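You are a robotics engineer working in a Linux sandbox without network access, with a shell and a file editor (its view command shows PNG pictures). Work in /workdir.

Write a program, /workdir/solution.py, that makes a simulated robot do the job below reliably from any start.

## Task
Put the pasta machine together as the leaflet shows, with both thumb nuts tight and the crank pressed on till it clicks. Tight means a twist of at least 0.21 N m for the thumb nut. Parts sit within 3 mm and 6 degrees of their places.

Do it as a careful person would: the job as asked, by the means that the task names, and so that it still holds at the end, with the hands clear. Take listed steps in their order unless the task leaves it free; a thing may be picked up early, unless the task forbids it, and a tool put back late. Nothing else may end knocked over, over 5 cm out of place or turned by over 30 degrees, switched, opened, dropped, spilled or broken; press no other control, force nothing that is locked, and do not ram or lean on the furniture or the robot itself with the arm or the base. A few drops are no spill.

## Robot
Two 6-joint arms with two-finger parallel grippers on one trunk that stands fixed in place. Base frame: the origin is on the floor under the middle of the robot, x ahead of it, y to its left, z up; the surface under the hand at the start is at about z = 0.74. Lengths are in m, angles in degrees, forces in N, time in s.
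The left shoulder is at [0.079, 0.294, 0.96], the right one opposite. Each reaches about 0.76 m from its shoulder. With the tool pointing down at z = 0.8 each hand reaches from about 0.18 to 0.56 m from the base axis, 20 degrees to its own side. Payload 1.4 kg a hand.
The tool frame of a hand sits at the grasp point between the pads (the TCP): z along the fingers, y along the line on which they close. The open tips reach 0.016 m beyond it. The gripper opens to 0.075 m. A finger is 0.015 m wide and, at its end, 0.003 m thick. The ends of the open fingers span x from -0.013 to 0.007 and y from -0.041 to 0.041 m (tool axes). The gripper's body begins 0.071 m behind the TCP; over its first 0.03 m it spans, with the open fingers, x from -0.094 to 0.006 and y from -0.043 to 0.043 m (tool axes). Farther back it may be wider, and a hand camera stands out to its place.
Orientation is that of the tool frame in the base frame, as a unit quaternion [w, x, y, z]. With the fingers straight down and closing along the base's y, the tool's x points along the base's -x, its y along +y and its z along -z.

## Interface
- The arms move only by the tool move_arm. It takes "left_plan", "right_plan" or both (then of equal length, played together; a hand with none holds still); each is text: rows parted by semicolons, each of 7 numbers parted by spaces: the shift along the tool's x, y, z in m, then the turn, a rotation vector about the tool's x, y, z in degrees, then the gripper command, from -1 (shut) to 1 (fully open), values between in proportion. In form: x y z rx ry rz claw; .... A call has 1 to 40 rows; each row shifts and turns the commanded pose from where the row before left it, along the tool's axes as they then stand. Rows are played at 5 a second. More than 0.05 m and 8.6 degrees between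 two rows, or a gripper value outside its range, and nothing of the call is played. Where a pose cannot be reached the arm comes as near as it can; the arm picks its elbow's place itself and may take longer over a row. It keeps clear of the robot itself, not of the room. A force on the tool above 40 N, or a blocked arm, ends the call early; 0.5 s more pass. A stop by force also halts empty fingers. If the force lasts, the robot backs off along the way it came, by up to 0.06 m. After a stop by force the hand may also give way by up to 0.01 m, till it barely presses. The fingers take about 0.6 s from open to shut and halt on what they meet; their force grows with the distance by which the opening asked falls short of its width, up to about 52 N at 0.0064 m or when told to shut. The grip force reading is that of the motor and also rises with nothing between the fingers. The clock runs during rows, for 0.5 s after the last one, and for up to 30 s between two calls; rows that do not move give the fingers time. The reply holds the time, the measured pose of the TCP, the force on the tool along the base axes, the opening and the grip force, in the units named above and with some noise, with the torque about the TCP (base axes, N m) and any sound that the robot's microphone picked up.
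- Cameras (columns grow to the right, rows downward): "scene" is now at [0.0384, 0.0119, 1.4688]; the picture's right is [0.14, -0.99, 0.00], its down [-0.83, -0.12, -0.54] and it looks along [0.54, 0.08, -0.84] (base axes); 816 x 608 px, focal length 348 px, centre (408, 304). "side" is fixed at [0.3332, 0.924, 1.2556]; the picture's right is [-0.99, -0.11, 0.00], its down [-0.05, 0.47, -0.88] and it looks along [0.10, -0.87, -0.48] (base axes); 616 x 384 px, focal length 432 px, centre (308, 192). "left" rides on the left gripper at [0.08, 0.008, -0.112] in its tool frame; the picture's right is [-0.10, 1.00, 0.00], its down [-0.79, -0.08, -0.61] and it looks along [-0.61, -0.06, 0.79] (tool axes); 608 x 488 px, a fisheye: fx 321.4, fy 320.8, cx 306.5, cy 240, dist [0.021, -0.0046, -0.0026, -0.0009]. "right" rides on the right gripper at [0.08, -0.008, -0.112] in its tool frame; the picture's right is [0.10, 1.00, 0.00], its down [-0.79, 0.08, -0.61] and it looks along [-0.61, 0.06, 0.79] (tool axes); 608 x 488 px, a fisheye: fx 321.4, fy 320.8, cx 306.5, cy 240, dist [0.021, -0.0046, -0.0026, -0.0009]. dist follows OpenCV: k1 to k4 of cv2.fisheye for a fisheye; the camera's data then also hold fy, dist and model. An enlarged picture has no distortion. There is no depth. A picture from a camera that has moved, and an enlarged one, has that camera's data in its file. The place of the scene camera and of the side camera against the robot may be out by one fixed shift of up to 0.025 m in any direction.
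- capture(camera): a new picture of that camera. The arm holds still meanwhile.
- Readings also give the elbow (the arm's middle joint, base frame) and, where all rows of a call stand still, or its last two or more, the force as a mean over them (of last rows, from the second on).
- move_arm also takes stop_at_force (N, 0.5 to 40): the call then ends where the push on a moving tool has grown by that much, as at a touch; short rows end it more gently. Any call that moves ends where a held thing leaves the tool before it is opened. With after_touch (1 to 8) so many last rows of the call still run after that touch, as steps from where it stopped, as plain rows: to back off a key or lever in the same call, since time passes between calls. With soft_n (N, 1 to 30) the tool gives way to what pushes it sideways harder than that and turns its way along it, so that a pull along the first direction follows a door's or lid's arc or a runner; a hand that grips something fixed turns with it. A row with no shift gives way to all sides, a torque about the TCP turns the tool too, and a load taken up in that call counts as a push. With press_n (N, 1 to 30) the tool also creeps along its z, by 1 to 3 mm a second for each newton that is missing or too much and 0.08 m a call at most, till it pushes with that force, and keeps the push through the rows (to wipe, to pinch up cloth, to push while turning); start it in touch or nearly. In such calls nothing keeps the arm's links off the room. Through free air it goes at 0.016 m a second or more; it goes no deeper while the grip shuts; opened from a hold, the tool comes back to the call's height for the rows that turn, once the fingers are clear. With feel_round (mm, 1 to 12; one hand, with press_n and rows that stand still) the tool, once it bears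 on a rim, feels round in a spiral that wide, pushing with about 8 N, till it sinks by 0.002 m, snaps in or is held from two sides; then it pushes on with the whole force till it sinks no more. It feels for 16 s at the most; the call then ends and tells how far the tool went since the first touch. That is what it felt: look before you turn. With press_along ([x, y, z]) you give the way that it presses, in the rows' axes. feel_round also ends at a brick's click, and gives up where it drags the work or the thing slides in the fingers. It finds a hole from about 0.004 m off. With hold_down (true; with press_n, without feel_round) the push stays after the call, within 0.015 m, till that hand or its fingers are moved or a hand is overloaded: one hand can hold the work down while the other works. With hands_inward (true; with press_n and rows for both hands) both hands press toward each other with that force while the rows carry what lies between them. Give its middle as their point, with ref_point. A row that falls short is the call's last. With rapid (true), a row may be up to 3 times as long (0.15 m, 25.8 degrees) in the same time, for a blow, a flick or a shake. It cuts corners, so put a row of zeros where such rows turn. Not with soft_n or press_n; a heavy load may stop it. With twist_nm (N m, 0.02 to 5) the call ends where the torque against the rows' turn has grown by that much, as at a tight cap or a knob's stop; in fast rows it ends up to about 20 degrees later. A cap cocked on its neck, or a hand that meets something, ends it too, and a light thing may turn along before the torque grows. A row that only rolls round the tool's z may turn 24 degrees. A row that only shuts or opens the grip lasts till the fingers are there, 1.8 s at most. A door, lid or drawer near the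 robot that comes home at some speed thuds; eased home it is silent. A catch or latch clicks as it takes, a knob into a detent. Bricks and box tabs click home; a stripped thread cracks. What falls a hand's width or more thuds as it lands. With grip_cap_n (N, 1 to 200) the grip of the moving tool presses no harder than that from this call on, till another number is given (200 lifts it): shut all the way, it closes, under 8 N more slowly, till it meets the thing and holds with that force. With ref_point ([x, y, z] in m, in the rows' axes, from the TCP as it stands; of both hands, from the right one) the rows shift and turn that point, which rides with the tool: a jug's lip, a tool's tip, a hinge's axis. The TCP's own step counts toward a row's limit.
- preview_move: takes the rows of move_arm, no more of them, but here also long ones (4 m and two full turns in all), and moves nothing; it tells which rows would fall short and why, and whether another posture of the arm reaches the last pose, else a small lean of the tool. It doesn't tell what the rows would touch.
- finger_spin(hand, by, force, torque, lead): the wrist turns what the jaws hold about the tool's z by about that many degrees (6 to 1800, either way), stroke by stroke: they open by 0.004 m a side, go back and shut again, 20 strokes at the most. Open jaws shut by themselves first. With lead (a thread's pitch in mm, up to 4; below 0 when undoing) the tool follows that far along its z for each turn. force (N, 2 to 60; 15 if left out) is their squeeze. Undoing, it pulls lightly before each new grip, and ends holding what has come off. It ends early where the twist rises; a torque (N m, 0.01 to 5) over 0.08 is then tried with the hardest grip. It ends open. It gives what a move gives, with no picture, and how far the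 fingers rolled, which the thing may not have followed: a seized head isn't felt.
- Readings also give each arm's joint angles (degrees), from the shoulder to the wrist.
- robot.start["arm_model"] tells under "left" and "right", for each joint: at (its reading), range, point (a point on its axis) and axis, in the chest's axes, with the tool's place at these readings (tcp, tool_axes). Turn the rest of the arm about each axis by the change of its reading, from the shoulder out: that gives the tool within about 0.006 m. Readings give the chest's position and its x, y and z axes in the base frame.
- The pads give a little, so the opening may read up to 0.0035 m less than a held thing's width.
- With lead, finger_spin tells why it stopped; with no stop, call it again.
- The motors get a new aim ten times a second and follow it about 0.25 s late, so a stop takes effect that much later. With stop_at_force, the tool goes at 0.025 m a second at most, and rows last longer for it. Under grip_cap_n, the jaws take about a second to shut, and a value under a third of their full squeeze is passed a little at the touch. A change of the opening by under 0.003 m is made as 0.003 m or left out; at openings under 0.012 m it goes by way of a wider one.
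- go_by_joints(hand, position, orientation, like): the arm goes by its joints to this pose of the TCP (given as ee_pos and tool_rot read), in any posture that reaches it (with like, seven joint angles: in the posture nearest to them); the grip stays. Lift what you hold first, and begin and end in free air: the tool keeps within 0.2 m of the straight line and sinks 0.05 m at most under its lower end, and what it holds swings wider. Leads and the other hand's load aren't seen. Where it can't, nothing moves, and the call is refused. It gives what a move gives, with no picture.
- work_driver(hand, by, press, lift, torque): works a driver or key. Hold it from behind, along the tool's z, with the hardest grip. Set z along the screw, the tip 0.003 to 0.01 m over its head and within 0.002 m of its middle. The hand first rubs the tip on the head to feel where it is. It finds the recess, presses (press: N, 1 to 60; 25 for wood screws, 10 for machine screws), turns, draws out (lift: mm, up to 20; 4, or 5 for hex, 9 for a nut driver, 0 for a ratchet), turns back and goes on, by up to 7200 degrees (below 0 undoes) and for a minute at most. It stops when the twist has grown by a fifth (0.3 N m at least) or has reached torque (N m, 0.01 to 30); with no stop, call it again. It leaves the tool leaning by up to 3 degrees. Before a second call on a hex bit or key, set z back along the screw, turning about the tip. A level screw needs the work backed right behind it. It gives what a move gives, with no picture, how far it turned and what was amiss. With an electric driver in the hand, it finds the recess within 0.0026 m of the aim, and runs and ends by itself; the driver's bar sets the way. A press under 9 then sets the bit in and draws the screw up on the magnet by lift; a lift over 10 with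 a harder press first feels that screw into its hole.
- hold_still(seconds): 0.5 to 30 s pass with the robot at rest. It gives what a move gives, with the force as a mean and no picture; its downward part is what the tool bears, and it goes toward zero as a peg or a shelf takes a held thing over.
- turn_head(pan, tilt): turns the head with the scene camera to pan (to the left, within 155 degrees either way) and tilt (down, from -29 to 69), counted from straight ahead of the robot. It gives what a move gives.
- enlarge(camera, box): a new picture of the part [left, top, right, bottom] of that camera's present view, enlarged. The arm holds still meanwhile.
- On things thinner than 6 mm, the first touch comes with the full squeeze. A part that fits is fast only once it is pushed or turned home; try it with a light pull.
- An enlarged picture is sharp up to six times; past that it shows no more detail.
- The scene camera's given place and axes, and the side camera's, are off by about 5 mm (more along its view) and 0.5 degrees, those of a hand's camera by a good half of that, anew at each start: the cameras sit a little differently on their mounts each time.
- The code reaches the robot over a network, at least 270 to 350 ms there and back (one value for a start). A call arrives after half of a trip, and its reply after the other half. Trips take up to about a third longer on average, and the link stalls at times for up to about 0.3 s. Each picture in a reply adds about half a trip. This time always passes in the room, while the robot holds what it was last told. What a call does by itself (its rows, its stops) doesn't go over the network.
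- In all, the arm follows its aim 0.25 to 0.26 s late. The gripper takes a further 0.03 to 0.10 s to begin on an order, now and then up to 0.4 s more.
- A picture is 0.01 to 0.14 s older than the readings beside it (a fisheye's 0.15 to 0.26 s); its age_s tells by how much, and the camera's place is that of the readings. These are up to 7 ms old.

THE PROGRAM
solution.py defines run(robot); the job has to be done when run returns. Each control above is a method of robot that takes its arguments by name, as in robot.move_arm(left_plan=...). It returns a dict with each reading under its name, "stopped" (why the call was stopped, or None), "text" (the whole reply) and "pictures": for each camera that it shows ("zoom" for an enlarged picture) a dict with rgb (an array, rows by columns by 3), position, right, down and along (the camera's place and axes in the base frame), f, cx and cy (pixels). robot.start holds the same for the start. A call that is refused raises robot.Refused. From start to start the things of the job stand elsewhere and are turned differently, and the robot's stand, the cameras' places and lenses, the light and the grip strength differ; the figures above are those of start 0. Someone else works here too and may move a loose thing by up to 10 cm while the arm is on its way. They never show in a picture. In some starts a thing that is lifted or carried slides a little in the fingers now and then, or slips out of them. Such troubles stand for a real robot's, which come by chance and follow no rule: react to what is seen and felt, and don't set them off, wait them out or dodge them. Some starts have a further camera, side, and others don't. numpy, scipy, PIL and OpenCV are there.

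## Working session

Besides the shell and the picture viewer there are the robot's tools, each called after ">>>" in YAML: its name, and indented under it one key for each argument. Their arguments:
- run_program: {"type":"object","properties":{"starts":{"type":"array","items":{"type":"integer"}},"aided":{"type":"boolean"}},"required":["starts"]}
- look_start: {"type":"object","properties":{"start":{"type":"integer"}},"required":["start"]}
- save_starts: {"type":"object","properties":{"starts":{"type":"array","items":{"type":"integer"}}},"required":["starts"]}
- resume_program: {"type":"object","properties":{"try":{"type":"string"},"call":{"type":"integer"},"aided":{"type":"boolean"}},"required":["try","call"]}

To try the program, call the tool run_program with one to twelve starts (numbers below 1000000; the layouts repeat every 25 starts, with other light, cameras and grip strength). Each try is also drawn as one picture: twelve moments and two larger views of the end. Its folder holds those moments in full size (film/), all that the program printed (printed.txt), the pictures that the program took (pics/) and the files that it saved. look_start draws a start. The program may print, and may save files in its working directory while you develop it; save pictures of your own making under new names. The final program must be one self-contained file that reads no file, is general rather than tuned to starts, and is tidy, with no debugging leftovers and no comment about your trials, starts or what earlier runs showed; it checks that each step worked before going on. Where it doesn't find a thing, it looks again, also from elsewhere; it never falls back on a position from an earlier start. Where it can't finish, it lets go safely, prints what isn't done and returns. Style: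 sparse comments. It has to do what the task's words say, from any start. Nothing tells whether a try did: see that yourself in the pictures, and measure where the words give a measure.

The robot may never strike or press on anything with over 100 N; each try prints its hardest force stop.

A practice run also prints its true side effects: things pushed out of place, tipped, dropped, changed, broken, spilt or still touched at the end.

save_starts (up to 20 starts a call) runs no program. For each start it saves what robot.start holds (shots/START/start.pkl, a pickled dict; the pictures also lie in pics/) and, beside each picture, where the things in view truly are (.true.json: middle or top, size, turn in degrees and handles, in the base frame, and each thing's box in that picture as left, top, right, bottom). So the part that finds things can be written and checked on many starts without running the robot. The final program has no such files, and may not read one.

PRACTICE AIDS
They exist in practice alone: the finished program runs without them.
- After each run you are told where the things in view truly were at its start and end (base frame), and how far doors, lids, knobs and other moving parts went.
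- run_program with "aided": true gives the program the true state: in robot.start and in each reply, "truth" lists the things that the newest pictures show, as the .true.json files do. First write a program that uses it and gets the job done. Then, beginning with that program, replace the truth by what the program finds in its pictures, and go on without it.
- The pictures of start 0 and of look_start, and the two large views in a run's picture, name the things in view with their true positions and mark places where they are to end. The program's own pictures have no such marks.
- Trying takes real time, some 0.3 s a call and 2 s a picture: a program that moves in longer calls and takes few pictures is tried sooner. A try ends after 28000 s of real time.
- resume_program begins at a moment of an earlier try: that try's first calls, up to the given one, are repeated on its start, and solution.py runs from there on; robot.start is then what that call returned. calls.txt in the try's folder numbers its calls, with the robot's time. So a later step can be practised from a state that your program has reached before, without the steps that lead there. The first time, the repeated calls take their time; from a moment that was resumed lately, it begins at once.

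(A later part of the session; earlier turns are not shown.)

```bash
cd /workdir; cat -n src/80_fit.py; cat -n src/90_job.py
```

```text
     1	# ---------------------------------------------------------------- putting a part into its seat
     2	
     3	def landmarks(arm, machine, F, place, others):
     4	    """Points round a place in the machine, and the nearest of its edges that the hand's camera sees."""
     5	    lens = arm.lens.placed(arm.camera_at(arm.q))
     6	    points = outline(lens, machine, F, [(hand_shape(arm.opening), arm.pose), *others], step=8).points
     7	    nearest = np.argsort(np.linalg.norm(points - place, axis=1))[:70]
     8	    return apply(F, np.vstack([place + 0.025 * CUBE, points[nearest]]))
     9	
    10	
    11	class Approach:
    12	    """A held part on its way into a seat, with the frame as this hand's camera places it."""
    13	
    14	    def __init__(self, job, arm, seat, option):
    15	        self.job, self.arm, self.seat, self.frame = job, arm, seat, job.scene.frame
    16	        self.tool, self.like = seat.options.tools[option], seat.options.parts[option]
    17	
    18	    @property
    19	    def place(self):
    20	        return self.seat.kind.nearest(self.like, self.tool @ self.arm.load.pose)
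    21	
    22	    def aim(self, distance, aside=np.zeros(3), yaw=0):
    23	        """The tool pose that holds the part at a distance from its seat."""
    24	        turned = turn(self.seat.way, yaw, self.like[:3, 3])
    25	        return self.frame @ shift(self.seat.way * distance + aside) @ turned @ self.place @ inv(self.arm.load.pose)
    26	
    27	    def offset(self):
    28	        """How far the part is from its seat along the way in, and how far to the side."""
    29	        away = (inv(self.frame) @ self.arm.pose @ self.arm.load.pose)[:3, 3] - self.like[:3, 3]
    30	        return away @ self.seat.way, away - (away @ self.seat.way) * self.seat.way
    31	
    32	    def look(self, first=False):
    33	        """Measures anew where the machine stands and how the part sits in the hand."""
    34	        arm, part = self.arm, self.arm.load.part
    35	        machine, others = self.job.scene.machine(self.frame)
    36	        around = landmarks(arm, machine, self.frame, self.seat.back(self.seat.entry)[:3, 3], [part.body, *others])
    37	        view, hand = arm.look(np.vstack([around, padded(part.kind.shape, arm.pose @ arm.load.pose, 5 * MM)]))
    38	        self.job.study_load(arm, view, [(machine, self.frame), *others])
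    39	        doubt = 1 + lean_of(arm.pose) / 20
    40	        spread = np.r_[8, 8, doubt, [0.3 * doubt] * 2, 1.5] if first else doubt * np.array([0.5, 0.5, 0.3, 0.1, 0.1, 0.3])
    41	        reach = 0.015 if first else 3 * MM
    42	        found = refine(view, machine, self.frame, spread, [hand, part.body, *others], reach, 1.2 * MM, 0.3 * first)
    43	        seat = self.seat.pose[:3, 3]  #dev
    44	        show("aim", view, [(machine, found.pose), part.body], [hand, *others], found.support, (apply(found.pose, seat) - apply(self.frame, seat)) / MM, np.degrees(logm(found.pose @ inv(self.frame))))  #dev
    45	        if found.support > 0.25:
    46	            self.frame = found.pose
    47	        elif first:
    48	            raise Trouble("the frame is not where it was")
    49	
    50	    def advance(self, *legs, step=0.004):
    51	        poses, path = [self.arm.pose, *(self.aim(*leg) for leg in legs)], []
    52	        for start, end in zip(poses, poses[1:]):
    53	            path += list(self.arm.straight(end, step, start))
    54	        stopped = self.arm.follow(path)
    55	        self.job.check_load(self.arm)
    56	        if stopped:
    57	            raise Trouble(f"the {self.arm.name} arm was stopped: {stopped}")
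    58	        return self.offset()
    59	
    60	    def spiral(self, turn_number):
    61	        across = np.cross(self.seat.way, Y)
    62	        return 0.55 * MM * np.sqrt(turn_number) * (across * np.cos(2.4 * turn_number) + Y * np.sin(2.4 * turn_number))
    63	
    64	    def feed(self, pecks=20):
    65	        """Pushes the part in gently; where it is caught, lifts it and tries a little to the side."""
    66	        level, stroke, misses, lag, stop = self.seat.entry + MM, 8 * MM, 0, np.zeros(3), self.seat.stop
    67	        for _ in range(pecks + 8):
    68	            aside, yaw = self.spiral(misses), 0.25 * np.sqrt(misses) * np.sin(1.7 * misses)
    69	            goal, lifts = max(level - stroke, -5 * MM), [(level + 5 * MM, aside + lag, yaw)] * (stroke < 0.01)
    70	            reached, landed = self.advance(*lifts, (goal, aside + lag, yaw))
    71	            note("peck", misses, level / MM, goal / MM, "->", reached / MM, aside / MM, landed / MM, np.degrees(logm(inv(self.frame) @ self.arm.pose @ self.arm.load.pose @ inv(self.place))))  #dev
    72	            if reached < 1.2 * stop + 2.2 * MM:
    73	                self.look()
    74	                reached = self.offset()[0]
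    75	                note("home?", reached / MM, self.offset()[1] / MM)  #dev
    76	                if reached < 1.2 * stop + 2.8 * MM:
    77	                    return
    78	            if reached < goal + 3.5 * MM:
    79	                level, stroke = reached, 0.018
    80	                continue
    81	            level, stroke, misses = reached, 7 * MM, misses + 1
    82	            lag = lag + 0.4 * np.clip(aside - landed, -1.5 * MM, 1.5 * MM)
    83	            if misses % 4 == 0:
    84	                self.look()
    85	                level = self.offset()[0]
    86	        raise Trouble(f"the {self.seat.label} does not go in")
    87	
    88	    def thread(self):
    89	        """Sets a nut on its stud and turns it a little, until a light pull no longer lifts it."""
    90	        above = self.seat.entry + 4 * MM
    91	        start, end = max(((12, -12), (24, 0), (0, -24), (4, -4)), key=lambda yaws: min(3, *self.arm.solve(
    92	            np.array([self.aim(above, yaw=yaw) for yaw in yaws]))[1]))
    93	        for misses in range(12):
    94	            aside = 1.5 * self.spiral(misses)
    95	            down = self.advance((above, aside, start), (MM, aside, start), (MM, aside, end), step=0.003)[0]
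    96	            up = self.advance((down + 9 * MM, aside, end))[0]
    97	            note("thread", misses, down / MM, up / MM, self.offset()[1] / MM)  #dev
    98	            if up < down + 3.5 * MM and down < self.seat.entry - 2 * MM:
    99	                return
   100	            if misses % 3 == 2:
   101	                self.look()
   102	        raise Trouble(f"the {self.seat.label} does not take")
   103	
   104	
   105	class Fitter(Handler):
   106	    def mount(self, arm, seat, option):
   107	        """Brings the held part before its seat, lines it up by the hand's camera and pushes it home."""
   108	        approach, part = Approach(self, arm, seat, option), arm.load.part
   109	        self.travel(arm, arm.joints(self.backed(arm, approach.aim(seat.entry + 0.014), Z, 0.025)), 3 * MM)
   110	        approach.look(True)
   111	        self.scene.set_frame(approach.frame)
   112	        arm.go(approach.aim(seat.entry + 0.014), 1.5 * MM)
   113	        arm.go(approach.aim(seat.entry + 6 * MM), MM, 0.004, 2)
   114	        note("hover", approach.offset()[0] / MM, approach.offset()[1] / MM, arm.sag)  #dev
   115	        approach.look()
   116	        mark(self, "hover", approach=approach)  #dev
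   117	        clicks = self.link.clicks
   118	        try:
   119	            approach.thread() if seat.kind.name == "nut" else approach.feed()
   120	        except Trouble:
   121	            if arm.load:
   122	                approach.advance((seat.entry + 0.014, approach.offset()[1]))
   123	            raise
   124	        place, opening = approach.place, arm.load.width + FREE_GAP + MM
   125	        arm.load = None
   126	        arm.follow([arm.q])
   127	        if seat.kind.name == "crank":
   128	            place, opening = seat.pose, 0.04
   129	        part.seat, seat.part = place, part
   130	        seat.fast = not seat.stop or (seat.kind.name == "crank" and self.link.clicks > clicks)
   131	        self.scene.set_frame(approach.frame)
   132	        self.let_go(arm, opening)
   133	        self.inspect(arm, seat, seat.stop)
   134	
   135	    def inspect(self, arm, seat, expected=0.0):
   136	        """The frame's pose, and a fitted part's pose in it, as the hand's camera shows them, and the support for that."""
   137	        part, shape, F = seat.part, seat.kind.shape, self.scene.frame
   138	        machine, others = self.scene.machine(F, part)
   139	        place, play = shift(seat.way * expected) @ part.seat, 1 + (seat.kind.name == "crank")
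   140	        around = landmarks(arm, machine, F, seat.pose[:3, 3], [(shape, F @ place), *others])
   141	        view, hand = arm.look(np.vstack([around, padded(shape, F @ place, 5 * MM)]))
   142	        G = refine(view, machine, F, (3, 3, play ** 2 / 2, 0.2, 0.2, 1), [hand, (shape, F @ place), *others], 5 * MM * play, 1.2 * MM).pose
   143	        others = [hand, (machine, G), *self.scene.machine(G, part)[1]]
   144	        found = refine(view, shape, G @ place, play * np.r_[[1.5] * 2, 2.5, [3] * 3], others, 6 * MM * play, MM, 0.4)
   145	        M = seat.kind.nearest(inv(G) @ found.pose, part.seat)
   146	        show("seated", view, [(shape, found.pose), (machine, G)], [hand, *others[2:]], seat.label, found.support, (M - part.seat)[:3, 3] / MM, np.degrees(logm(M @ inv(part.seat))))  #dev
   147	        return G, M, found.support
   148	
   149	    def stroke_for(self, seat):
   150	        """The arm, and the tool poses in the frame, for the longest stroke that turns a nut clockwise."""
   151	        scene, best = self.scene, (0, None, None)
   152	        points = scene.points(apply(scene.frame, seat.pose[:3, 3]), seat.part)
   153	        for G, width, _ in grips_at((0, 0, 11.5), Y, 27, np.arange(-45, 46, 7.5), {10: 0}):
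   154	            G = shift(max(3.5 * MM - extremes(G[None], width)[0, :8, 2].min(), 0) * Z) @ G
   155	            tools = seat.pose @ spin(2, np.arange(0, -360, -7.5)) @ G
   156	            free = clearance(scene.frame @ tools, width, width + 0.016, points) > 2 * MM
   157	            for arm in self.arms:
   158	                ok = np.tile(free & (arm.solve(scene.frame @ tools)[1] > 4), 2)
   159	                for good, run in itertools.groupby(range(len(ok)), ok.__getitem__):
   160	                    run = np.array(list(run)) % len(tools)
   161	                    worth = good * min(len(run), 27) * (1 - lean_of(G) / 90) / (1 + norm(arm.pose[:3, 3] - seat.part.middle))
   162	                    if worth > best[0] and len(run) > 2:
   163	                        best = (worth, arm, tools[run[max(len(run) - 27, 0) // 2:][:27]])
   164	        if best[1] is None:
   165	            raise Trouble(f"no hand can turn the {seat.label}")
   166	        return best[1:]
   167	
   168	    def tighten(self, seat):
   169	        """Runs a nut down stroke by stroke, until the wrist's give shows about 0.45 N m or the fingers slip."""
   170	        arm, tools = self.stroke_for(seat)
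   171	        wide, middle = 0.043, len(tools) // 2
   172	        note("stroke", arm.name, len(tools) * 7.5, lean_of(tools[0]))  #dev
   173	        arm.set_opening(wide)
   174	        self.travel(arm, arm.joints(self.backed(arm, self.scene.frame @ tools[middle], Z, 0.04)), 3 * MM)
   175	        G, M, support = self.inspect(arm, seat, 3 * MM)
   176	        centre = np.clip((M - seat.pose)[:3, 3], -MM, MM) * (X + Y) * (support > 0.35)
   177	        path = arm.joints(G @ shift(centre) @ tools)
   178	        arm.go(arm.tool_at(path[middle]), step=0.012)
   179	        at, turned, strained, torque, peak = middle, 0, 0, 0.0, 0.0
   180	        while turned < 2900 and strained < 150 and peak < 0.45:
   181	            arm.run(path[at::-1], 1.5 * MM, 2)
   182	            arm.grip(0)
   183	            if not 0.022 < arm.opening < 0.030:
   184	                self.let_go(arm, wide)
   185	                raise Trouble(f"the {seat.label} was not gripped")
   186	            at = 0
   187	            while at < len(path) - 1 and strained < 150 and peak < 0.45:
   188	                steps = path[at + 1:at + (3 if torque > 0.15 else 6)]
   189	                arm.follow(steps)
   190	                at, turned, torque = at + len(steps), turned + 7.5 * len(steps), arm.twist() / -tools[0, 2, 2]
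   191	                note("turn", turned, torque, arm.opening / MM, arm.value("ft_torque")[2], (arm.pose - arm.tool_at(path[at]))[:3, 3] / MM)  #dev
   192	                if turned > 900 or torque > 0.3:
   193	                    peak, strained = max(peak, torque), strained + 7.5 * len(steps) * bool(strained or torque > 0.22)
   194	            arm.grip(wide)
   195	        self.let_go(arm, wide)
   196	        _, M, support = self.inspect(arm, seat)
   197	        note("tightened", turned, strained, peak)  #dev
   198	        if peak < 0.3 or (support > 0.35 and (M - seat.pose)[2, 3] > 3.8 * MM):
   199	            raise Trouble(f"the {seat.label} is not tight")
   200	        seat.fast = True
   201	
   202	    def poke(self, pokes, arm, others=()):
   203	        """The cost of the arm's best way to push, and its tool pose in the frame."""
   204	        scene, F = self.scene, self.scene.frame
   205	        tools, costs = F @ pokes.tools, pokes.costs(arm, F[None])[0]
   206	        around = gather([*scene.fixtures, *(part.body for part in scene.loose()), *others], F[:3, 3], 0, 0.6, scene.cloth)
   207	        few = np.argsort(costs + scene.shunned(tools))[:min(np.isfinite(costs).sum(), 60)]
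   208	        for rank, i in enumerate(few):
   209	            bodies = arm.bodies(arm.solve(tools[i])[0])[1:]
   210	            room = min(shape.distance(apply(inv(M), around)).min() for shape, M in bodies)
   211	            if room > (0.04 if others else 0.012):
   212	                return costs[i] + rank / 20, pokes.tools[i]
   213	        return np.inf, None
   214	
   215	    def brace(self, arm, other):
   216	        """Holds the machine down with the shut fingers, if they can get at it beside the other arm."""
   217	        tool = self.poke(BRACES, arm, other.bodies())[1]
   218	        if tool is None:
   219	            return False
   220	        T = self.scene.frame @ tool
   221	        arm.set_opening(0)
   222	        arm.run(self.way(arm, arm.joints(self.backed(arm, T, Z, 0.03)), other.bodies()), 2 * MM)
   223	        arm.touch(T, -Z, 6 * MM)
   224	        q = arm.q
   225	        for share in (0.5, 1):
   226	            stopped = arm.bear(q, share * BRACES.force)
   227	            note("brace", arm.name, share, stopped, (arm.pose - T)[:3, 3] / MM, arm.value("ft_force"))  #dev
   228	        return True
   229	
   230	    def ease(self, arm, away):
   231	        arm.follow(np.linspace(arm.command - arm.sag, arm.q, 5)[1:])
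   232	        arm.go(self.backed(arm, arm.pose, away, 0.035), 8 * MM, 0.012)
   233	
   234	    def press(self, seat):
   235	        """Pushes the crank on with the finger tips, ever harder, until it clicks."""
   236	        scene, clicks = self.scene, self.link.clicks
   237	        ways = [self.poke(PRESSES, arm) for arm in self.arms]
   238	        side = int(np.argmin([cost for cost, _ in ways]))
   239	        arm, other, tool = self.arms[side], self.arms[1 - side], ways[side][1]
   240	        if tool is None:
   241	            raise Trouble("no hand can press the crank on")
   242	        scene.failures.append(scene.frame @ tool)
   243	        arm.claw = 1.0
   244	        self.travel(arm, arm.joints(self.backed(arm, scene.frame @ tool, scene.frame[:3, 0], 0.045)), 3 * MM)
   245	        G, M, support = self.inspect(arm, seat, seat.stop)
   246	        out, braced = G[:3, 0], False
   247	        T = shift(out * seat.stop) @ G @ tool
   248	        arm.grip(0)
   249	        arm.go(shift(0.012 * out) @ T, 1.5 * MM, 0.012)
   250	        arm.touch(T, -out, 6 * MM)
   251	        try:
   252	            braced, q = self.brace(other, arm), arm.q
   253	            for force in range(6, 46, 3):
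   254	                stopped = arm.bear(q, -force * out)
   255	                moved = (arm.pose - T)[:3, 3] @ G[:3, :3]
   256	                note("press", force, stopped, moved / MM, self.link.clicks, arm.value("ft_force") @ G[:3, :3], (arm.command - arm.read))  #dev
   257	                if self.link.clicks > clicks or stopped or norm(moved[1:]) > 9 * MM or moved[0] < -0.025:
   258	                    break
   259	        finally:
   260	            self.ease(arm, out)
   261	            if braced:
   262	                self.ease(other, Z)
   263	        arm.grip(FULL_GAP)
   264	        _, M, support = self.inspect(arm, seat)
   265	        if self.link.clicks == clicks and not (support > 0.35 and (M - seat.pose)[0, 3] < 2.5 * MM):
   266	            raise Trouble("the crank has not clicked")
   267	        seat.fast = True
     1	# ---------------------------------------------------------------- the job
     2	
     3	class Job(Fitter):
     4	    def __init__(self, robot):
     5	        super().__init__(robot)
     6	        self.steps, self.surveyed, self.placed = rated_steps(), False, False
     7	
     8	    def open_seats(self):
     9	        return [[seat for seat in step if not seat.fast] for step in self.steps if not all(seat.fast for seat in step)]
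    10	
    11	    def empty_seats(self):
    12	        return [seat for step in self.steps for seat in step if seat.part is None]
    13	
    14	    def place_frame(self):
    15	        """Slides the frame to where the hands can best reach the seats that are still empty."""
    16	        for _ in range(6):
    17	            slides = Slides(self.scene, self.arms)
    18	            leg = next(slides.legs(slides.best(self.empty_seats())), None)
    19	            if leg is None:
    20	                break
    21	            self.pull(*leg)
    22	            mark(self, "pulled")  #dev
    23	        self.placed = True
    24	
    25	    def goal(self, seat, part):
    26	        """The ways to hold a part before its seat, with regard to what stands round the frame."""
    27	        scene = self.scene
    28	        options = seat.options.moved(scene.frame @ shift(seat.way * seat.entry))
    29	        around = [*scene.fixtures, *(other.body for other in scene.loose() if other is not part)]
    30	        points = gather(around, apply(scene.frame, seat.pose[:3, 3]), 0, 0.27, scene.cloth)
    31	        options.costs = options.costs + room_costs(clearance(options.tools, options.widths, options.widths, points), 8 * MM)
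    32	        options.costs += scene.shunned(options.tools)
    33	        return options.rate(self.arms, 0.02 * Z)
    34	
    35	    def carry(self, part, start, leg, seat=None, goal=None):
    36	        arm, tool = self.arms[leg.hold[0]], start.tools[start.best(leg.hold)]
    37	        try:
    38	            self.take(arm, part, leg.hold[1], tool)
    39	            mark(self, "taken")  #dev
    40	            onward = leg.depot or goal
    41	            option = onward.best(leg.hold)
    42	            tool = onward.tools[option]
    43	            self.lay(arm, onward.parts[option]) if leg.depot else self.mount(arm, seat, option)
    44	        except Trouble:
    45	            self.scene.failures.append(tool)
    46	            raise
    47	        mark(self, "laid" if leg.depot else seat.label)  #dev
    48	
    49	    def advance(self, seats):
    50	        """Takes a part for one of these seats, and fits it or lays it down on its way there."""
    51	        scene, plans = self.scene, []
    52	        for part in scene.loose():
    53	            goals = [(seat, self.goal(seat, part)) for seat in seats if seat.kind is part.kind]
    54	            start = takings(scene, self.arms, part) if goals else None
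    55	            plans += [((start.holds + goal.holds).min(), part, start, seat, goal) for seat, goal in goals]
    56	        plans.sort(key=lambda plan: plan[0])
    57	        for _, part, start, seat, goal in plans:
    58	            if np.isfinite(start.holds.min() + goal.holds.min()):
    59	                leg = first_leg(scene, self.arms, part, start.holds, goal.holds)
    60	                note("plan", seat.label, part.middle, leg.cost, leg.hold, leg.depot is not None)  #dev
    61	                if np.isfinite(leg.cost):
    62	                    return self.carry(part, start, leg, seat, goal)
    63	        for _, part, start, seat, goal in plans:
    64	            if not np.isfinite(start.holds.min()) and self.clear_round(part):
    65	                return
    66	        unseen = [seat.kind for seat in seats if not scene.loose(seat.kind)]
    67	        if unseen:
    68	            return self.hunt(unseen[0])
    69	        self.placed = False
    70	        raise Trouble(f"no way to fit the {seats[0].label}")
    71	
    72	    def clear_round(self, part):
    73	        """Lays another part aside that keeps the hands from this one."""
    74	        scene = self.scene
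    75	        for other in sorted(scene.loose(), key=lambda other: norm(other.middle - part.middle))[1:5]:
    76	            without = copy.copy(scene)
    77	            without.parts = [p for p in scene.parts if p is not other]
    78	            if np.isfinite(takings(without, self.arms, part).holds.min()):
    79	                start = takings(scene, self.arms, other)
    80	                goal = np.min([self.goal(seat, other).holds for seat in self.empty_seats() if seat.kind is other.kind], 0)
    81	                leg = leg_aside(scene, self.arms, other, start.holds, goal, [part.middle])
    82	                note("aside", other.kind.name, leg.cost, leg.hold)  #dev
    83	                if np.isfinite(leg.cost):
    84	                    self.carry(other, start, leg)
    85	                    return True
    86	        return False
    87	
    88	    def proceed(self):
    89	        """Does the next thing that the state of the job asks for."""
    90	        seats = self.open_seats()[0]
    91	        slack = [seat for seat in seats if seat.part]
    92	        for arm in self.arms:
    93	            if arm.load:
    94	                return self.put_back(arm)
    95	        if not self.surveyed:
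    96	            self.survey()
    97	            self.surveyed = True
    98	        for arm in self.arms:
    99	            if not arm.calibrated:
   100	                self.calibrate(arm)
   101	                mark(self, "calibrated")  #dev
   102	        if not self.placed:
   103	            self.place_frame()
   104	        elif not slack:
   105	            self.advance(seats)
   106	        elif slack[0].kind.name == "nut":
   107	            self.tighten(slack[0])
   108	            mark(self, "tightened")  #dev
   109	        else:
   110	            self.press(slack[0])
   111	
   112	    def assemble(self):
   113	        setbacks, left = 0, None
   114	        while self.open_seats() and setbacks < 12:
   115	            try:
   116	                self.proceed()
   117	            except Trouble as trouble:
   118	                print(f"Setback: {trouble}.")
   119	                note("SETBACK", trouble)  #dev
   120	                setbacks, self.surveyed = setbacks + 1, False
   121	            if left != sum(map(len, self.open_seats())):
   122	                setbacks, left = 0, sum(map(len, self.open_seats()))
   123	
   124	    def retire(self):
   125	        """Lays down what is held and takes the hands away."""
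   126	        for arm in self.arms:
   127	            for action in [self.put_back] * bool(arm.load) + [self.park]:
   128	                try:
   129	                    action(arm)
   130	                except Trouble as trouble:
   131	                    print(f"Setback: {trouble}.")
   132	
   133	
   134	def run(robot):
   135	    job = Job(robot)
   136	    job.assemble()
   137	    job.retire()
   138	    undone = [seat.label for seat in itertools.chain(*job.open_seats())]
   139	    print("Not done: " + ", ".join(undone) + "." if undone else "The pasta machine is assembled.")
```

```bash
cd /workdir; cat src/15_parts.py src/30_kin.py src/35_hand.py src/60_grips.py
```

```text
# ---------------------------------------------------------------- the machine's parts (mm)

SIDES = (-1, 1)
PLATES, MID_Y, SLOTS = (-51.2, 81.2), -18.5, (-54.5, 17.5)
PLATE_TOP, STUD_TOP, LOW_AXLE, HIGH_AXLE, THROW = 132.5, 166, 79.8, 110.4, 52.2


def frame_shape():
    solids = [Box((-115, 115), (-93.5, 93.5), (0, 12), RED, 2), Box((-30.3, 60.3), (-90.7, -74.5), (12, 12.2), WHITE, 0)]
    for x in PLATES:
        xs = (x - 6, x + 6)
        solids += [Box(xs, MID_Y + np.array([-60, 60]), (11, 73.3), RED, 0.6),
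                   Rod(2, (x, MID_Y), (PLATE_TOP, STUD_TOP), 3, STEEL)]
        solids += [Box(xs, MID_Y + np.array(ys), (72.3, PLATE_TOP), RED)
                   for ys in ((-60, -42.4), (-29.6, 29.6), (42.4, 60))]
    for s in SIDES:
        post, dowel = (15 + 35 * s, 78), (-104.6, MID_Y + 40 * s)
        solids += [Rod(2, post, (12, 82), 7, STEEL), Rod(2, post, (82, 92), 3.8, STEEL),
                   Rod(2, dowel, (12, 23.3), 4, STEEL, (True, False)), Rod(2, dowel, (23.3, 24.8), (4, 2.5), STEEL)]
    return Shape(solids)


def roller_shape(material, end=90.6, *extra):
    return Shape([Rod(0, (0, 0), (-59, 59), 15.2, material), Rod(0, (0, 0), (-90.6, end), 6, STEEL), *extra])


def bore(k, centre, span, radius):
    return Rod(k, centre, (span[0] - 0.05, span[1] + 0.05), radius, HOLE)


SHAPES = {
    "frame": frame_shape(),
    "grooved roller": roller_shape(BRASS),
    "smooth roller": roller_shape(STEEL),
    "drive roller": roller_shape(STEEL, 81.6, Rod(0, (0, 0), (81.6, 103.5), 5.7, BLACK)),
    "gear": Shape([Rod(0, (0, 0), (-7, 7), 15.53, CREAM), bore(0, (0, 0), (-7, 7), 7.3)], 0.4),
    "block": Shape([Box((-9.5, 9.5), (-11, 11), (0, 12), BRASS, 0.5),
                    Box((-5.75, 5.75), (-5.9, 5.9), (-16.5, 0), BRASS, 0.5),
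                    *(Box((6.6 * s, 9.6 * s), (-11, 11), (-4.8, 0), BRASS, 0.5) for s in SIDES)]),
    "keeper": Shape([Box((-13.5, 13.5), (-52.8, 52.8), (0, 10), BLACK), bore(2, (0, 0), (0, 10), 3.66),
                     *(Box((10.3 * s, 13.5 * s), (-52.8, 52.8), (-4, 0), BLACK, 0.5) for s in SIDES)]),
    "nut": Shape([Rod(2, (0, 0), (4.8, 16.8), 13.6, STEEL), Rod(2, (0, 0), (0, 4.8), 7.7, STEEL, (True, False)),
                  bore(2, (0, 0), (0, 16.8), 3.1)], 0.25),
    "feed table": Shape([Box((-56.1, 56.1), (-24.1, 24.1), (0, 12), WOOD),
                         *(bore(2, (35 * s, 0), (0, 12), 4.4) for s in SIDES)]),
    "guard": Shape([Box((0, 4), (-62.6, 62.6), (0, 121), RED), Box((0, 24.7), (-62.6, 62.6), (117, 121), RED),
                    Box((-22.6, 0), (-62.6, 62.6), (0, 6), RED), Box((0.3, 16.8), (-6.8, 6.8), (121, 143.4), BLACK, 2),
                    *(Box((0, 24.7), (58.6 * s, 62.6 * s), (0, 121), RED) for s in SIDES),
                    *(bore(2, (-12.8, 40 * s), (0, 6), 4.8) for s in SIDES)]),
    "crank": Shape([Rod(0, (0, 0), (0, 20.9), 10.9, STEEL), bore(0, (0, 0), (0, 2), 7.9),
                    Box((20.9, 25.3), (-11, 11), (-THROW - 2, 2), STEEL, 0.5),
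                    Box((20.9, 25.3), (-3, 3), (-THROW - 10, 10), STEEL, 0.5),
                    *(Rod(0, (3 * s, z), (20.9, 25.3), 8, STEEL) for z in (2, -THROW - 2) for s in SIDES),
                    Rod(0, (0, -THROW), (25.3, 30.3), (7.6, 10.7), BLACK, (False, False)),
                    Rod(0, (0, -THROW), (30.3, 64.8), 10.7, BLACK, (False, False)),
                    Rod(0, (0, -THROW), (64.8, 68.8), (10.7, 7.6), BLACK, (False, True))]),
    "mat": Shape([Box((-170, 170), (-135, 135), (0, 9), MAT, 1)], 1),
    "leaflet": Shape([Box((0, 3), (-210, 210), (0, 300), WHITE)], 2),
    "stand": Shape([Box((-80, 162), (-432, 432), (795, 859), OTHER), Rod(2, (0, 0), (600, 795), 75, OTHER)], berth=9),
}


class Kind:
    """A sort of part: its colour, the ways it can lie, and the turns that leave it looking the same."""

    def __init__(self, name, colour, rests, axis=Z, order=1, flips=None):
        self.name, self.shape, self.colour, self.rests = name, SHAPES[name], colour, rests
        self.axis, self.round = axis, order > 2
        self.girth = np.sort(self.shape.hi - self.shape.lo)[1 if name != "crank" else 0]
        self.lift = 4.8 * MM * ("roller" in name) + 8 * MM * (name == "feed table")
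        self.least = 0.19 if "roller" in name or name == "crank" else 0.27
        self.turns = [turn(axis, 360 * i / order) for i in range(order)]
        if flips is not None:
            self.turns += [turn(flips, 180) @ S for S in self.turns]
        self.turns = np.array(self.turns)

    def attitudes(self, step):
        """The distinct ways to lie on a table, turned about the vertical by steps."""
        for rest in self.rests:
            up = rest[2, :3]
            alike = sum(angle(S[:3, :3] @ up, up) < 1 for S in self.turns)
            for yaw in np.arange(0, 360 / alike, step):
                yield turn(Z, yaw) @ rest

    def slants(self, count):
        """Ways to lie propped up on an edge or on another thing."""
        random = np.random.default_rng(2)
        for i in range(count):
            yaw, side, tilt = random.uniform((0, 0, 10), (360, 360, 50))
            yield turn(Z, yaw) @ turn(X, tilt) @ turn(Z, side) @ self.rests[i % len(self.rests)]

    def nearest(self, M, like):
        """Of the poses that look the same as M, the one nearest to a given one."""
        options = M @ self.turns
        M = options[np.argmax((options[:, :3, :3] * like[:3, :3]).sum((1, 2)))]
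        if self.round:
            M = pose(swing(like[:3, :3] @ self.axis, M[:3, :3] @ self.axis) @ like, M[:3, 3])
        return M


UPRIGHT = np.eye(4)
KINDS = {kind.name: kind for kind in (
    Kind("frame", RED, [UPRIGHT]),
    Kind("leaflet", WHITE, [turn(Y, 29)]),
    Kind("guard", RED, [UPRIGHT, turn(Y, 90), turn(Y, -100)]),
    Kind("grooved roller", BRASS, [UPRIGHT], X, 24, Z),
    Kind("feed table", WOOD, [UPRIGHT], Z, 2),
    Kind("drive roller", STEEL, [UPRIGHT], X, 24),
    Kind("smooth roller", STEEL, [UPRIGHT], X, 24, Z),
    Kind("keeper", BLACK, [UPRIGHT], Z, 2),
    Kind("crank", STEEL, [turn(X, 90), turn(X, -90)]),
    Kind("block", BRASS, [UPRIGHT, turn(Y, 90), turn(X, 90), turn(X, 180)], Z, 2),
    Kind("gear", CREAM, [UPRIGHT, turn(Y, 90)], X, 24, Z),
    Kind("nut", STEEL, [UPRIGHT, turn(X, 90), turn(X, 180)], Z, 24),
)}
WEIGHTS = {"guard": 1.0, "grooved roller": 2.0, "feed table": 0.5, "drive roller": 2.0, "smooth roller": 2.0,
           "keeper": 0.5, "crank": 0.5, "block": 0.3, "gear": 0.1, "nut": 0.2}
# ---------------------------------------------------------------- arm geometry

def spin(k, angles):
    """Rotations about axis k, one for each angle (degrees), as poses."""
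    c, s = np.cos(np.radians(angles)), np.sin(np.radians(angles))
    i, j = (k + 1) % 3, (k + 2) % 3
    M = np.zeros(np.shape(angles) + (4, 4))
    M[..., k, k] = M[..., 3, 3] = 1
    M[..., i, i], M[..., j, j], M[..., j, i], M[..., i, j] = c, c, s, -s
    return M


class Linkage:
    """Six joints in degrees: swing, shoulder, elbow, wrist pitch, wrist yaw and roll."""

    SHOULDER, UPPER, FORE, WRIST, TCP = 0.02, 0.264, (0.245, 0.06), 0.074, (0.044, 0, 0.1663)
    AXES = (2, 1, 1, 1, 2, 0)
    LISTED = [0, 1, 3, 4, 5, 6]
    STIFFNESS = np.radians([80, 80, 80, 10, 10, 10])

    def __init__(self, start, name):
        model, side = start["arm_model"][name], 1 if name == "right" else -1
        self.base = np.r_[model["point"][0][:2], model["point"][1][2]] + np.round(start["chest position"], 3)
        self.signs, self.zeros = np.array([side, 1, 1, 1, -side, side]), np.array([0, 0, 90, 0, 90, 0])
        self.low, self.high = np.sort([self.from_listed(ends) for ends in np.array(model["range"]).T], axis=0)
        self.links = [shift(self.base), shift(self.SHOULDER, 0, 0), shift(0, 0, self.UPPER),
                      shift(self.FORE[0], 0, self.FORE[1]), shift(self.WRIST, 0, 0), np.eye(4)]
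        self.tool = turn(Y, 90) @ shift(self.TCP)

    def from_listed(self, angles):
        return (np.asarray(angles)[self.LISTED] - self.zeros) * self.signs

    def chain(self, q):
        frames = [np.eye(4)]
        for i, (link, k) in enumerate(zip(self.links, self.AXES)):
            frames.append(frames[-1] @ link @ spin(k, q[..., i]))
        return frames[1:]

    def forward(self, q):
        return self.chain(q)[-1] @ self.tool

    def deflection(self, q, force, point):
        """How far the joints' commands must lead for the hand to exert a force at a point (tool axes)."""
        frames = self.chain(q)
        place = (frames[-1] @ self.tool @ np.r_[point, 1])[..., :3]
        torques = [(M[..., :3, k] * np.cross(place - M[..., :3, 3], force)).sum(-1) for M, k in zip(frames, self.AXES)]
        return np.stack(torques, -1) / self.STIFFNESS

    def inverse(self, T):
        """Joint angles for tool poses, and how many degrees they keep from the joints' ends."""
        wrist = T[..., :3, 3] - T[..., :3, :3] @ self.TCP - self.base
        swung = np.degrees(np.arctan2(wrist[..., 1], wrist[..., 0]))
        R = spin(2, -swung)[..., :3, :3] @ T[..., :3, :3]
        y, z = R[..., 1], R[..., 2]
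        pitch = np.arctan2(-z[..., 2], z[..., 0])
        out = np.hypot(wrist[..., 0], wrist[..., 1]) - self.SHOULDER - self.WRIST * np.cos(pitch)
        up = wrist[..., 2] + self.WRIST * np.sin(pitch)
        span, fore = np.hypot(out, up), np.hypot(*self.FORE)
        cosine = (self.UPPER ** 2 + span ** 2 - fore ** 2) / (2 * self.UPPER * span)
        shoulder = np.arctan2(out, up) - np.arccos(np.clip(cosine, -1, 1))
        slope = (np.arctan2(self.UPPER * np.cos(shoulder) - up, out - self.UPPER * np.sin(shoulder))
                 + np.arctan2(self.FORE[1], self.FORE[0]))
        top = np.stack([np.sin(pitch), 0 * pitch, np.cos(pitch)], -1)
        roll = np.arctan2((y * top).sum(-1), (y * np.cross(top, z)).sum(-1))
        angles = [shoulder, slope - shoulder, pitch - slope, np.arcsin(np.clip(z[..., 1], -1, 1)), roll]
        q = wrap(np.stack([swung, *np.degrees(angles)], -1))
        return q, np.where(cosine < 1, self.margin(q), -90)

    def margin(self, q):
        stretch = (q[..., 2] + 66) / 2
        return np.minimum(np.minimum(q - self.low, self.high - q).min(-1), stretch)
# ---------------------------------------------------------------- the hand's shape

FINGER_SECTIONS = ((16, -7, 3), (-10, -29, 7), (-40, -58, 17), (-55, -94, 22), (-72, -94, 22))
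PALM = [Box((-94, 7), (-43, 43), (-101, -69), HAND), Rod(2, (-44, 0), (-140, -101), 33, HAND),
        Box((-85, -3), (-42, 42), (-205, -135), HAND)]
CAMERA = [Box((70, 110), (-24, 24), (-137, -96), HAND), Box((-15, 75), (-8, 8), (-130, -110), HAND)]
LINKS = [Shape([Rod(2, (0, 0), (-100, 25), 42, OTHER)]),
         Shape([Box((-25, 25), (-32, 32), (-20, 180), OTHER), Box((-32, 32), (-44, 44), (180, 295), OTHER)]),
         Shape([Box((-25, 90), (-44, 44), (0, 85), OTHER), Box((90, 275), (-32, 32), (35, 85), OTHER)]),
         Shape([Box((-25, 105), (-38, 38), (-30, 65), OTHER)])]
BULGES = ((2, (0.12, 0, 0.06), 0.04), (2, (0.19, 0, 0.06), 0.04), (2, (0.25, 0, 0.06), 0.04),
          (3, (0.02, 0, 0.017), 0.052), (3, (0.075, 0, 0.017), 0.052))
FULL_GAP, TIP = 75 * MM, 16 * MM * Z


def finger(inner, side=1, extra=0):
    rings = [((back - extra, 6.5 + extra), sorted([side * (inner - extra / 2), side * (inner + thick + extra)]),
              z + extra * (z > 0)) for z, back, thick in FINGER_SECTIONS]
    return [Taper(a, b, HAND) for a, b in zip(rings, rings[1:])]


def hand_shape(opening):
    """The hand as it hides things from its camera, a little larger than life."""
    return Shape(PALM + [solid for side in SIDES for solid in finger(opening / MM / 2, side, 2)])


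class Field:
    """Distances from some solids, tabulated."""

    def __init__(self, solids, grain, reach):
        shape = Shape(solids)
        self.lo, self.grain = shape.lo - reach, grain
        grid = np.stack(np.meshgrid(*map(np.arange, self.lo, shape.hi + reach, [grain] * 3), indexing="ij"), -1)
        self.table = np.float32([shape.distance(layer.reshape(-1, 3)).reshape(layer.shape[:2]) for layer in grid])

    def __call__(self, *coordinates):
        index = [np.clip((c - lo) / self.grain + 0.5, 0, n - 1).astype(np.int32)
                 for c, lo, n in zip(coordinates, self.lo.tolist(), self.table.shape)]
        return self.table[tuple(index)]


FINGER_FIELD, BODY_FIELD = Field(finger(0), MM, 30 * MM), Field(PALM + CAMERA, 3 * MM, 40 * MM)


def in_tool(tools, points):
    tools, points = np.float32(tools), np.float32(points)
    return tools[:, :3, :3].transpose(0, 2, 1) @ (points.T[None] - tools[:, :3, 3:])


def clearance(tools, narrow, wide, points):
    """How near the points come to the hand at each tool pose, with its opening between narrow and wide."""
    room = np.full(len(tools), 0.03)
    narrow, wide = (np.broadcast_to(np.float32(v) / 2, len(tools))[:, None] for v in (narrow, wide))
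    for i in range(0, len(tools) if len(points) else 0, 40):
        part = slice(i, i + 40)
        x, y, z = in_tool(tools[part], points).transpose(1, 0, 2)
        out = np.abs(y) - np.clip(np.abs(y), narrow[part], wide[part])
        room[part] = np.minimum(FINGER_FIELD(x, out, z).min(1), BODY_FIELD(x, y, z).min(1) - 3 * MM)
    return room


def extremes(tools, wide):
    """The hand's outermost points at each tool pose; the first eight are the finger tips'."""
    tips = np.array([(x, s * y, z, s) for z, back, thick in (FINGER_SECTIONS[0], FINGER_SECTIONS[3])
                     for x in (back, 6.5) for y in (0, thick) for s in SIDES])
    rest = np.vstack([Shape([solid]).corners for solid in (PALM[0], PALM[2], CAMERA[0])])
    local = np.vstack([tips[:, :3] * MM, rest]) + np.multiply.outer(
        np.broadcast_to(wide, len(tools)) / 2, np.outer(np.r_[tips[:, 3], np.zeros(len(rest))], Y))
    return local @ tools[:, :3, :3].transpose(0, 2, 1) + tools[:, None, :3, 3]
# ---------------------------------------------------------------- ways to hold a part, and its seats

TAKE_GAP, FREE_GAP = 10 * MM, 6 * MM


def grips_at(point, closing, width, leans, depths, cost=0.0, both=False, aside=0):
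    """Tool poses round a point (mm) that come from above, leaning about the line on which they close."""
    for y, lean, (depth, extra) in itertools.product((closing, -closing)[:1 + both], leans, depths.items()):
        z = turn(y, lean)[:3, :3] @ -Z
        R = np.c_[np.cross(y, z), y, z]
        yield pose(R, (np.array(point) - R @ (aside, 0, depth)) * MM), width * MM, cost + extra


def grip_options(name):
    leans, round_leans = range(-45, 46, 15), range(0, 360, 15)
    if "roller" in name:
        return [grips_at((s, 0, 0), Y, 30.4, leans, {6: 0, 11: 0.4}, (s / 20) ** 2, name == "drive roller")
                for s in range(-32, 33, 8)]
    if name == "gear":
        return [grips_at((0, 0, 0), Y, 31, range(-90, 91, 15), {11: 0, 8: 0.3}, aside=aside, cost=cost)
                for aside, cost in ((2, 0), (-1, 0.5))]
    if name == "block":
        depths = {9: 0, 12: 0.2, 14: 0.8}
        return [grips_at((0, 0, 6), Y, 22, round_leans, depths), grips_at((0, 0, 5), X, 19, round_leans, depths, 0.5)]
    if name == "keeper":
        return [grips_at((0, s, 4), X, 27, leans, {11: 0, 13: 0.5}, abs(s) / 30) for s in range(-36, 37, 12)]
    if name == "nut":
        return [grips_at((0, 0, 10.8), Y, 27, round_leans, {10: 0, 13: 0.5})]
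    if name == "feed table":
        return [grips_at((s, 0, 6), Y, 48.2, leans, {10: 0, 13: 0.5}, abs(s) / 30) for s in range(-40, 41, 20)]
    if name == "guard":
        return [grips_at((9, 0, 133), closing, width, range(-60, 61, 15), {8: 0, 11: 0.5}, both=True)
                for closing, width in ((Y, 13.4), (X, 17))]
    return [((turn(X, side, np.array([0, 0, -THROW * MM])) @ G, width, cost)
             for side in (-90, 90) for G, width, cost in grips_at((s, 0, -THROW), Y, 21.4, leans, {8: 0}, abs(s - 42) / 10, True))
            for s in (36, 42, 48)]


class Grips:
    """All grips of a kind, as tool poses in the part's axes."""

    def __init__(self, kind):
        tools, widths, costs = map(np.array, zip(*itertools.chain(*grip_options(kind.name))))
        free = clearance(tools, widths + 3 * MM, widths + TAKE_GAP, kind.shape.skin(2 * MM)) > 0.5 * MM
        self.tools, self.widths, self.costs = tools[free], widths[free], costs[free]


GRIPS = {name: Grips(KINDS[name]) for name in PARTS}


class Seat:
    """A place in the frame. The part comes from the direction way, first can touch at the distance entry,
    and at the distance stop goes on only by turning or pressing."""

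    def __init__(self, name, label, place, way, entry, stop=0.0):
        self.kind, self.label, self.pose = KINDS[name], label, shift(np.array(place) * MM)
        self.way, self.entry, self.stop = way, entry * MM, stop * MM
        self.part, self.fast = None, False
        self.turns = spin(0, np.arange(0, 360, 15)) if name == "crank" else self.kind.turns

    def back(self, distance):
        return shift(self.way * distance) @ self.pose


def leaflet_steps():
    """The seats in the leaflet's order; within a step the order is free."""
    slots, plates = list(zip(("front", "back"), SLOTS)), list(zip(("gear side", "crank side"), PLATES))
    steps = []
    for level, z, names in (("lower", LOW_AXLE, ("grooved roller", "drive roller")),
                            ("upper", HIGH_AXLE, ("grooved roller", "smooth roller"))):
        steps.append([Seat(name, f"{level} {slot} roller", (15, y, z), Z, PLATE_TOP + 15.2 - z)
                      for name, (slot, y) in zip(names, slots)])
        steps.append([Seat("gear", f"{level} {slot} gear", (-64.7, y, z), -X, 18) for slot, y in slots])
    return steps + [
        [Seat("block", f"{slot} {side} block", (x, y, 134), Z, 15) for side, x in plates for slot, y in slots],
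        [Seat("keeper", f"{side} keeper", (x, MID_Y, 146), Z, 20) for side, x in plates],
        [Seat("nut", f"{side} nut", (x, MID_Y, 155.6), Z, 10, 6) for side, x in plates],
        [Seat("feed table", "feed table", (15, 78, 82), Z, 10), Seat("guard", "guard", (-91.8, MID_Y, 12), Z, 12.8)],
        [Seat("crank", "crank", (99, SLOTS[1], LOW_AXLE), X, 19.5, 7.5)]]
```

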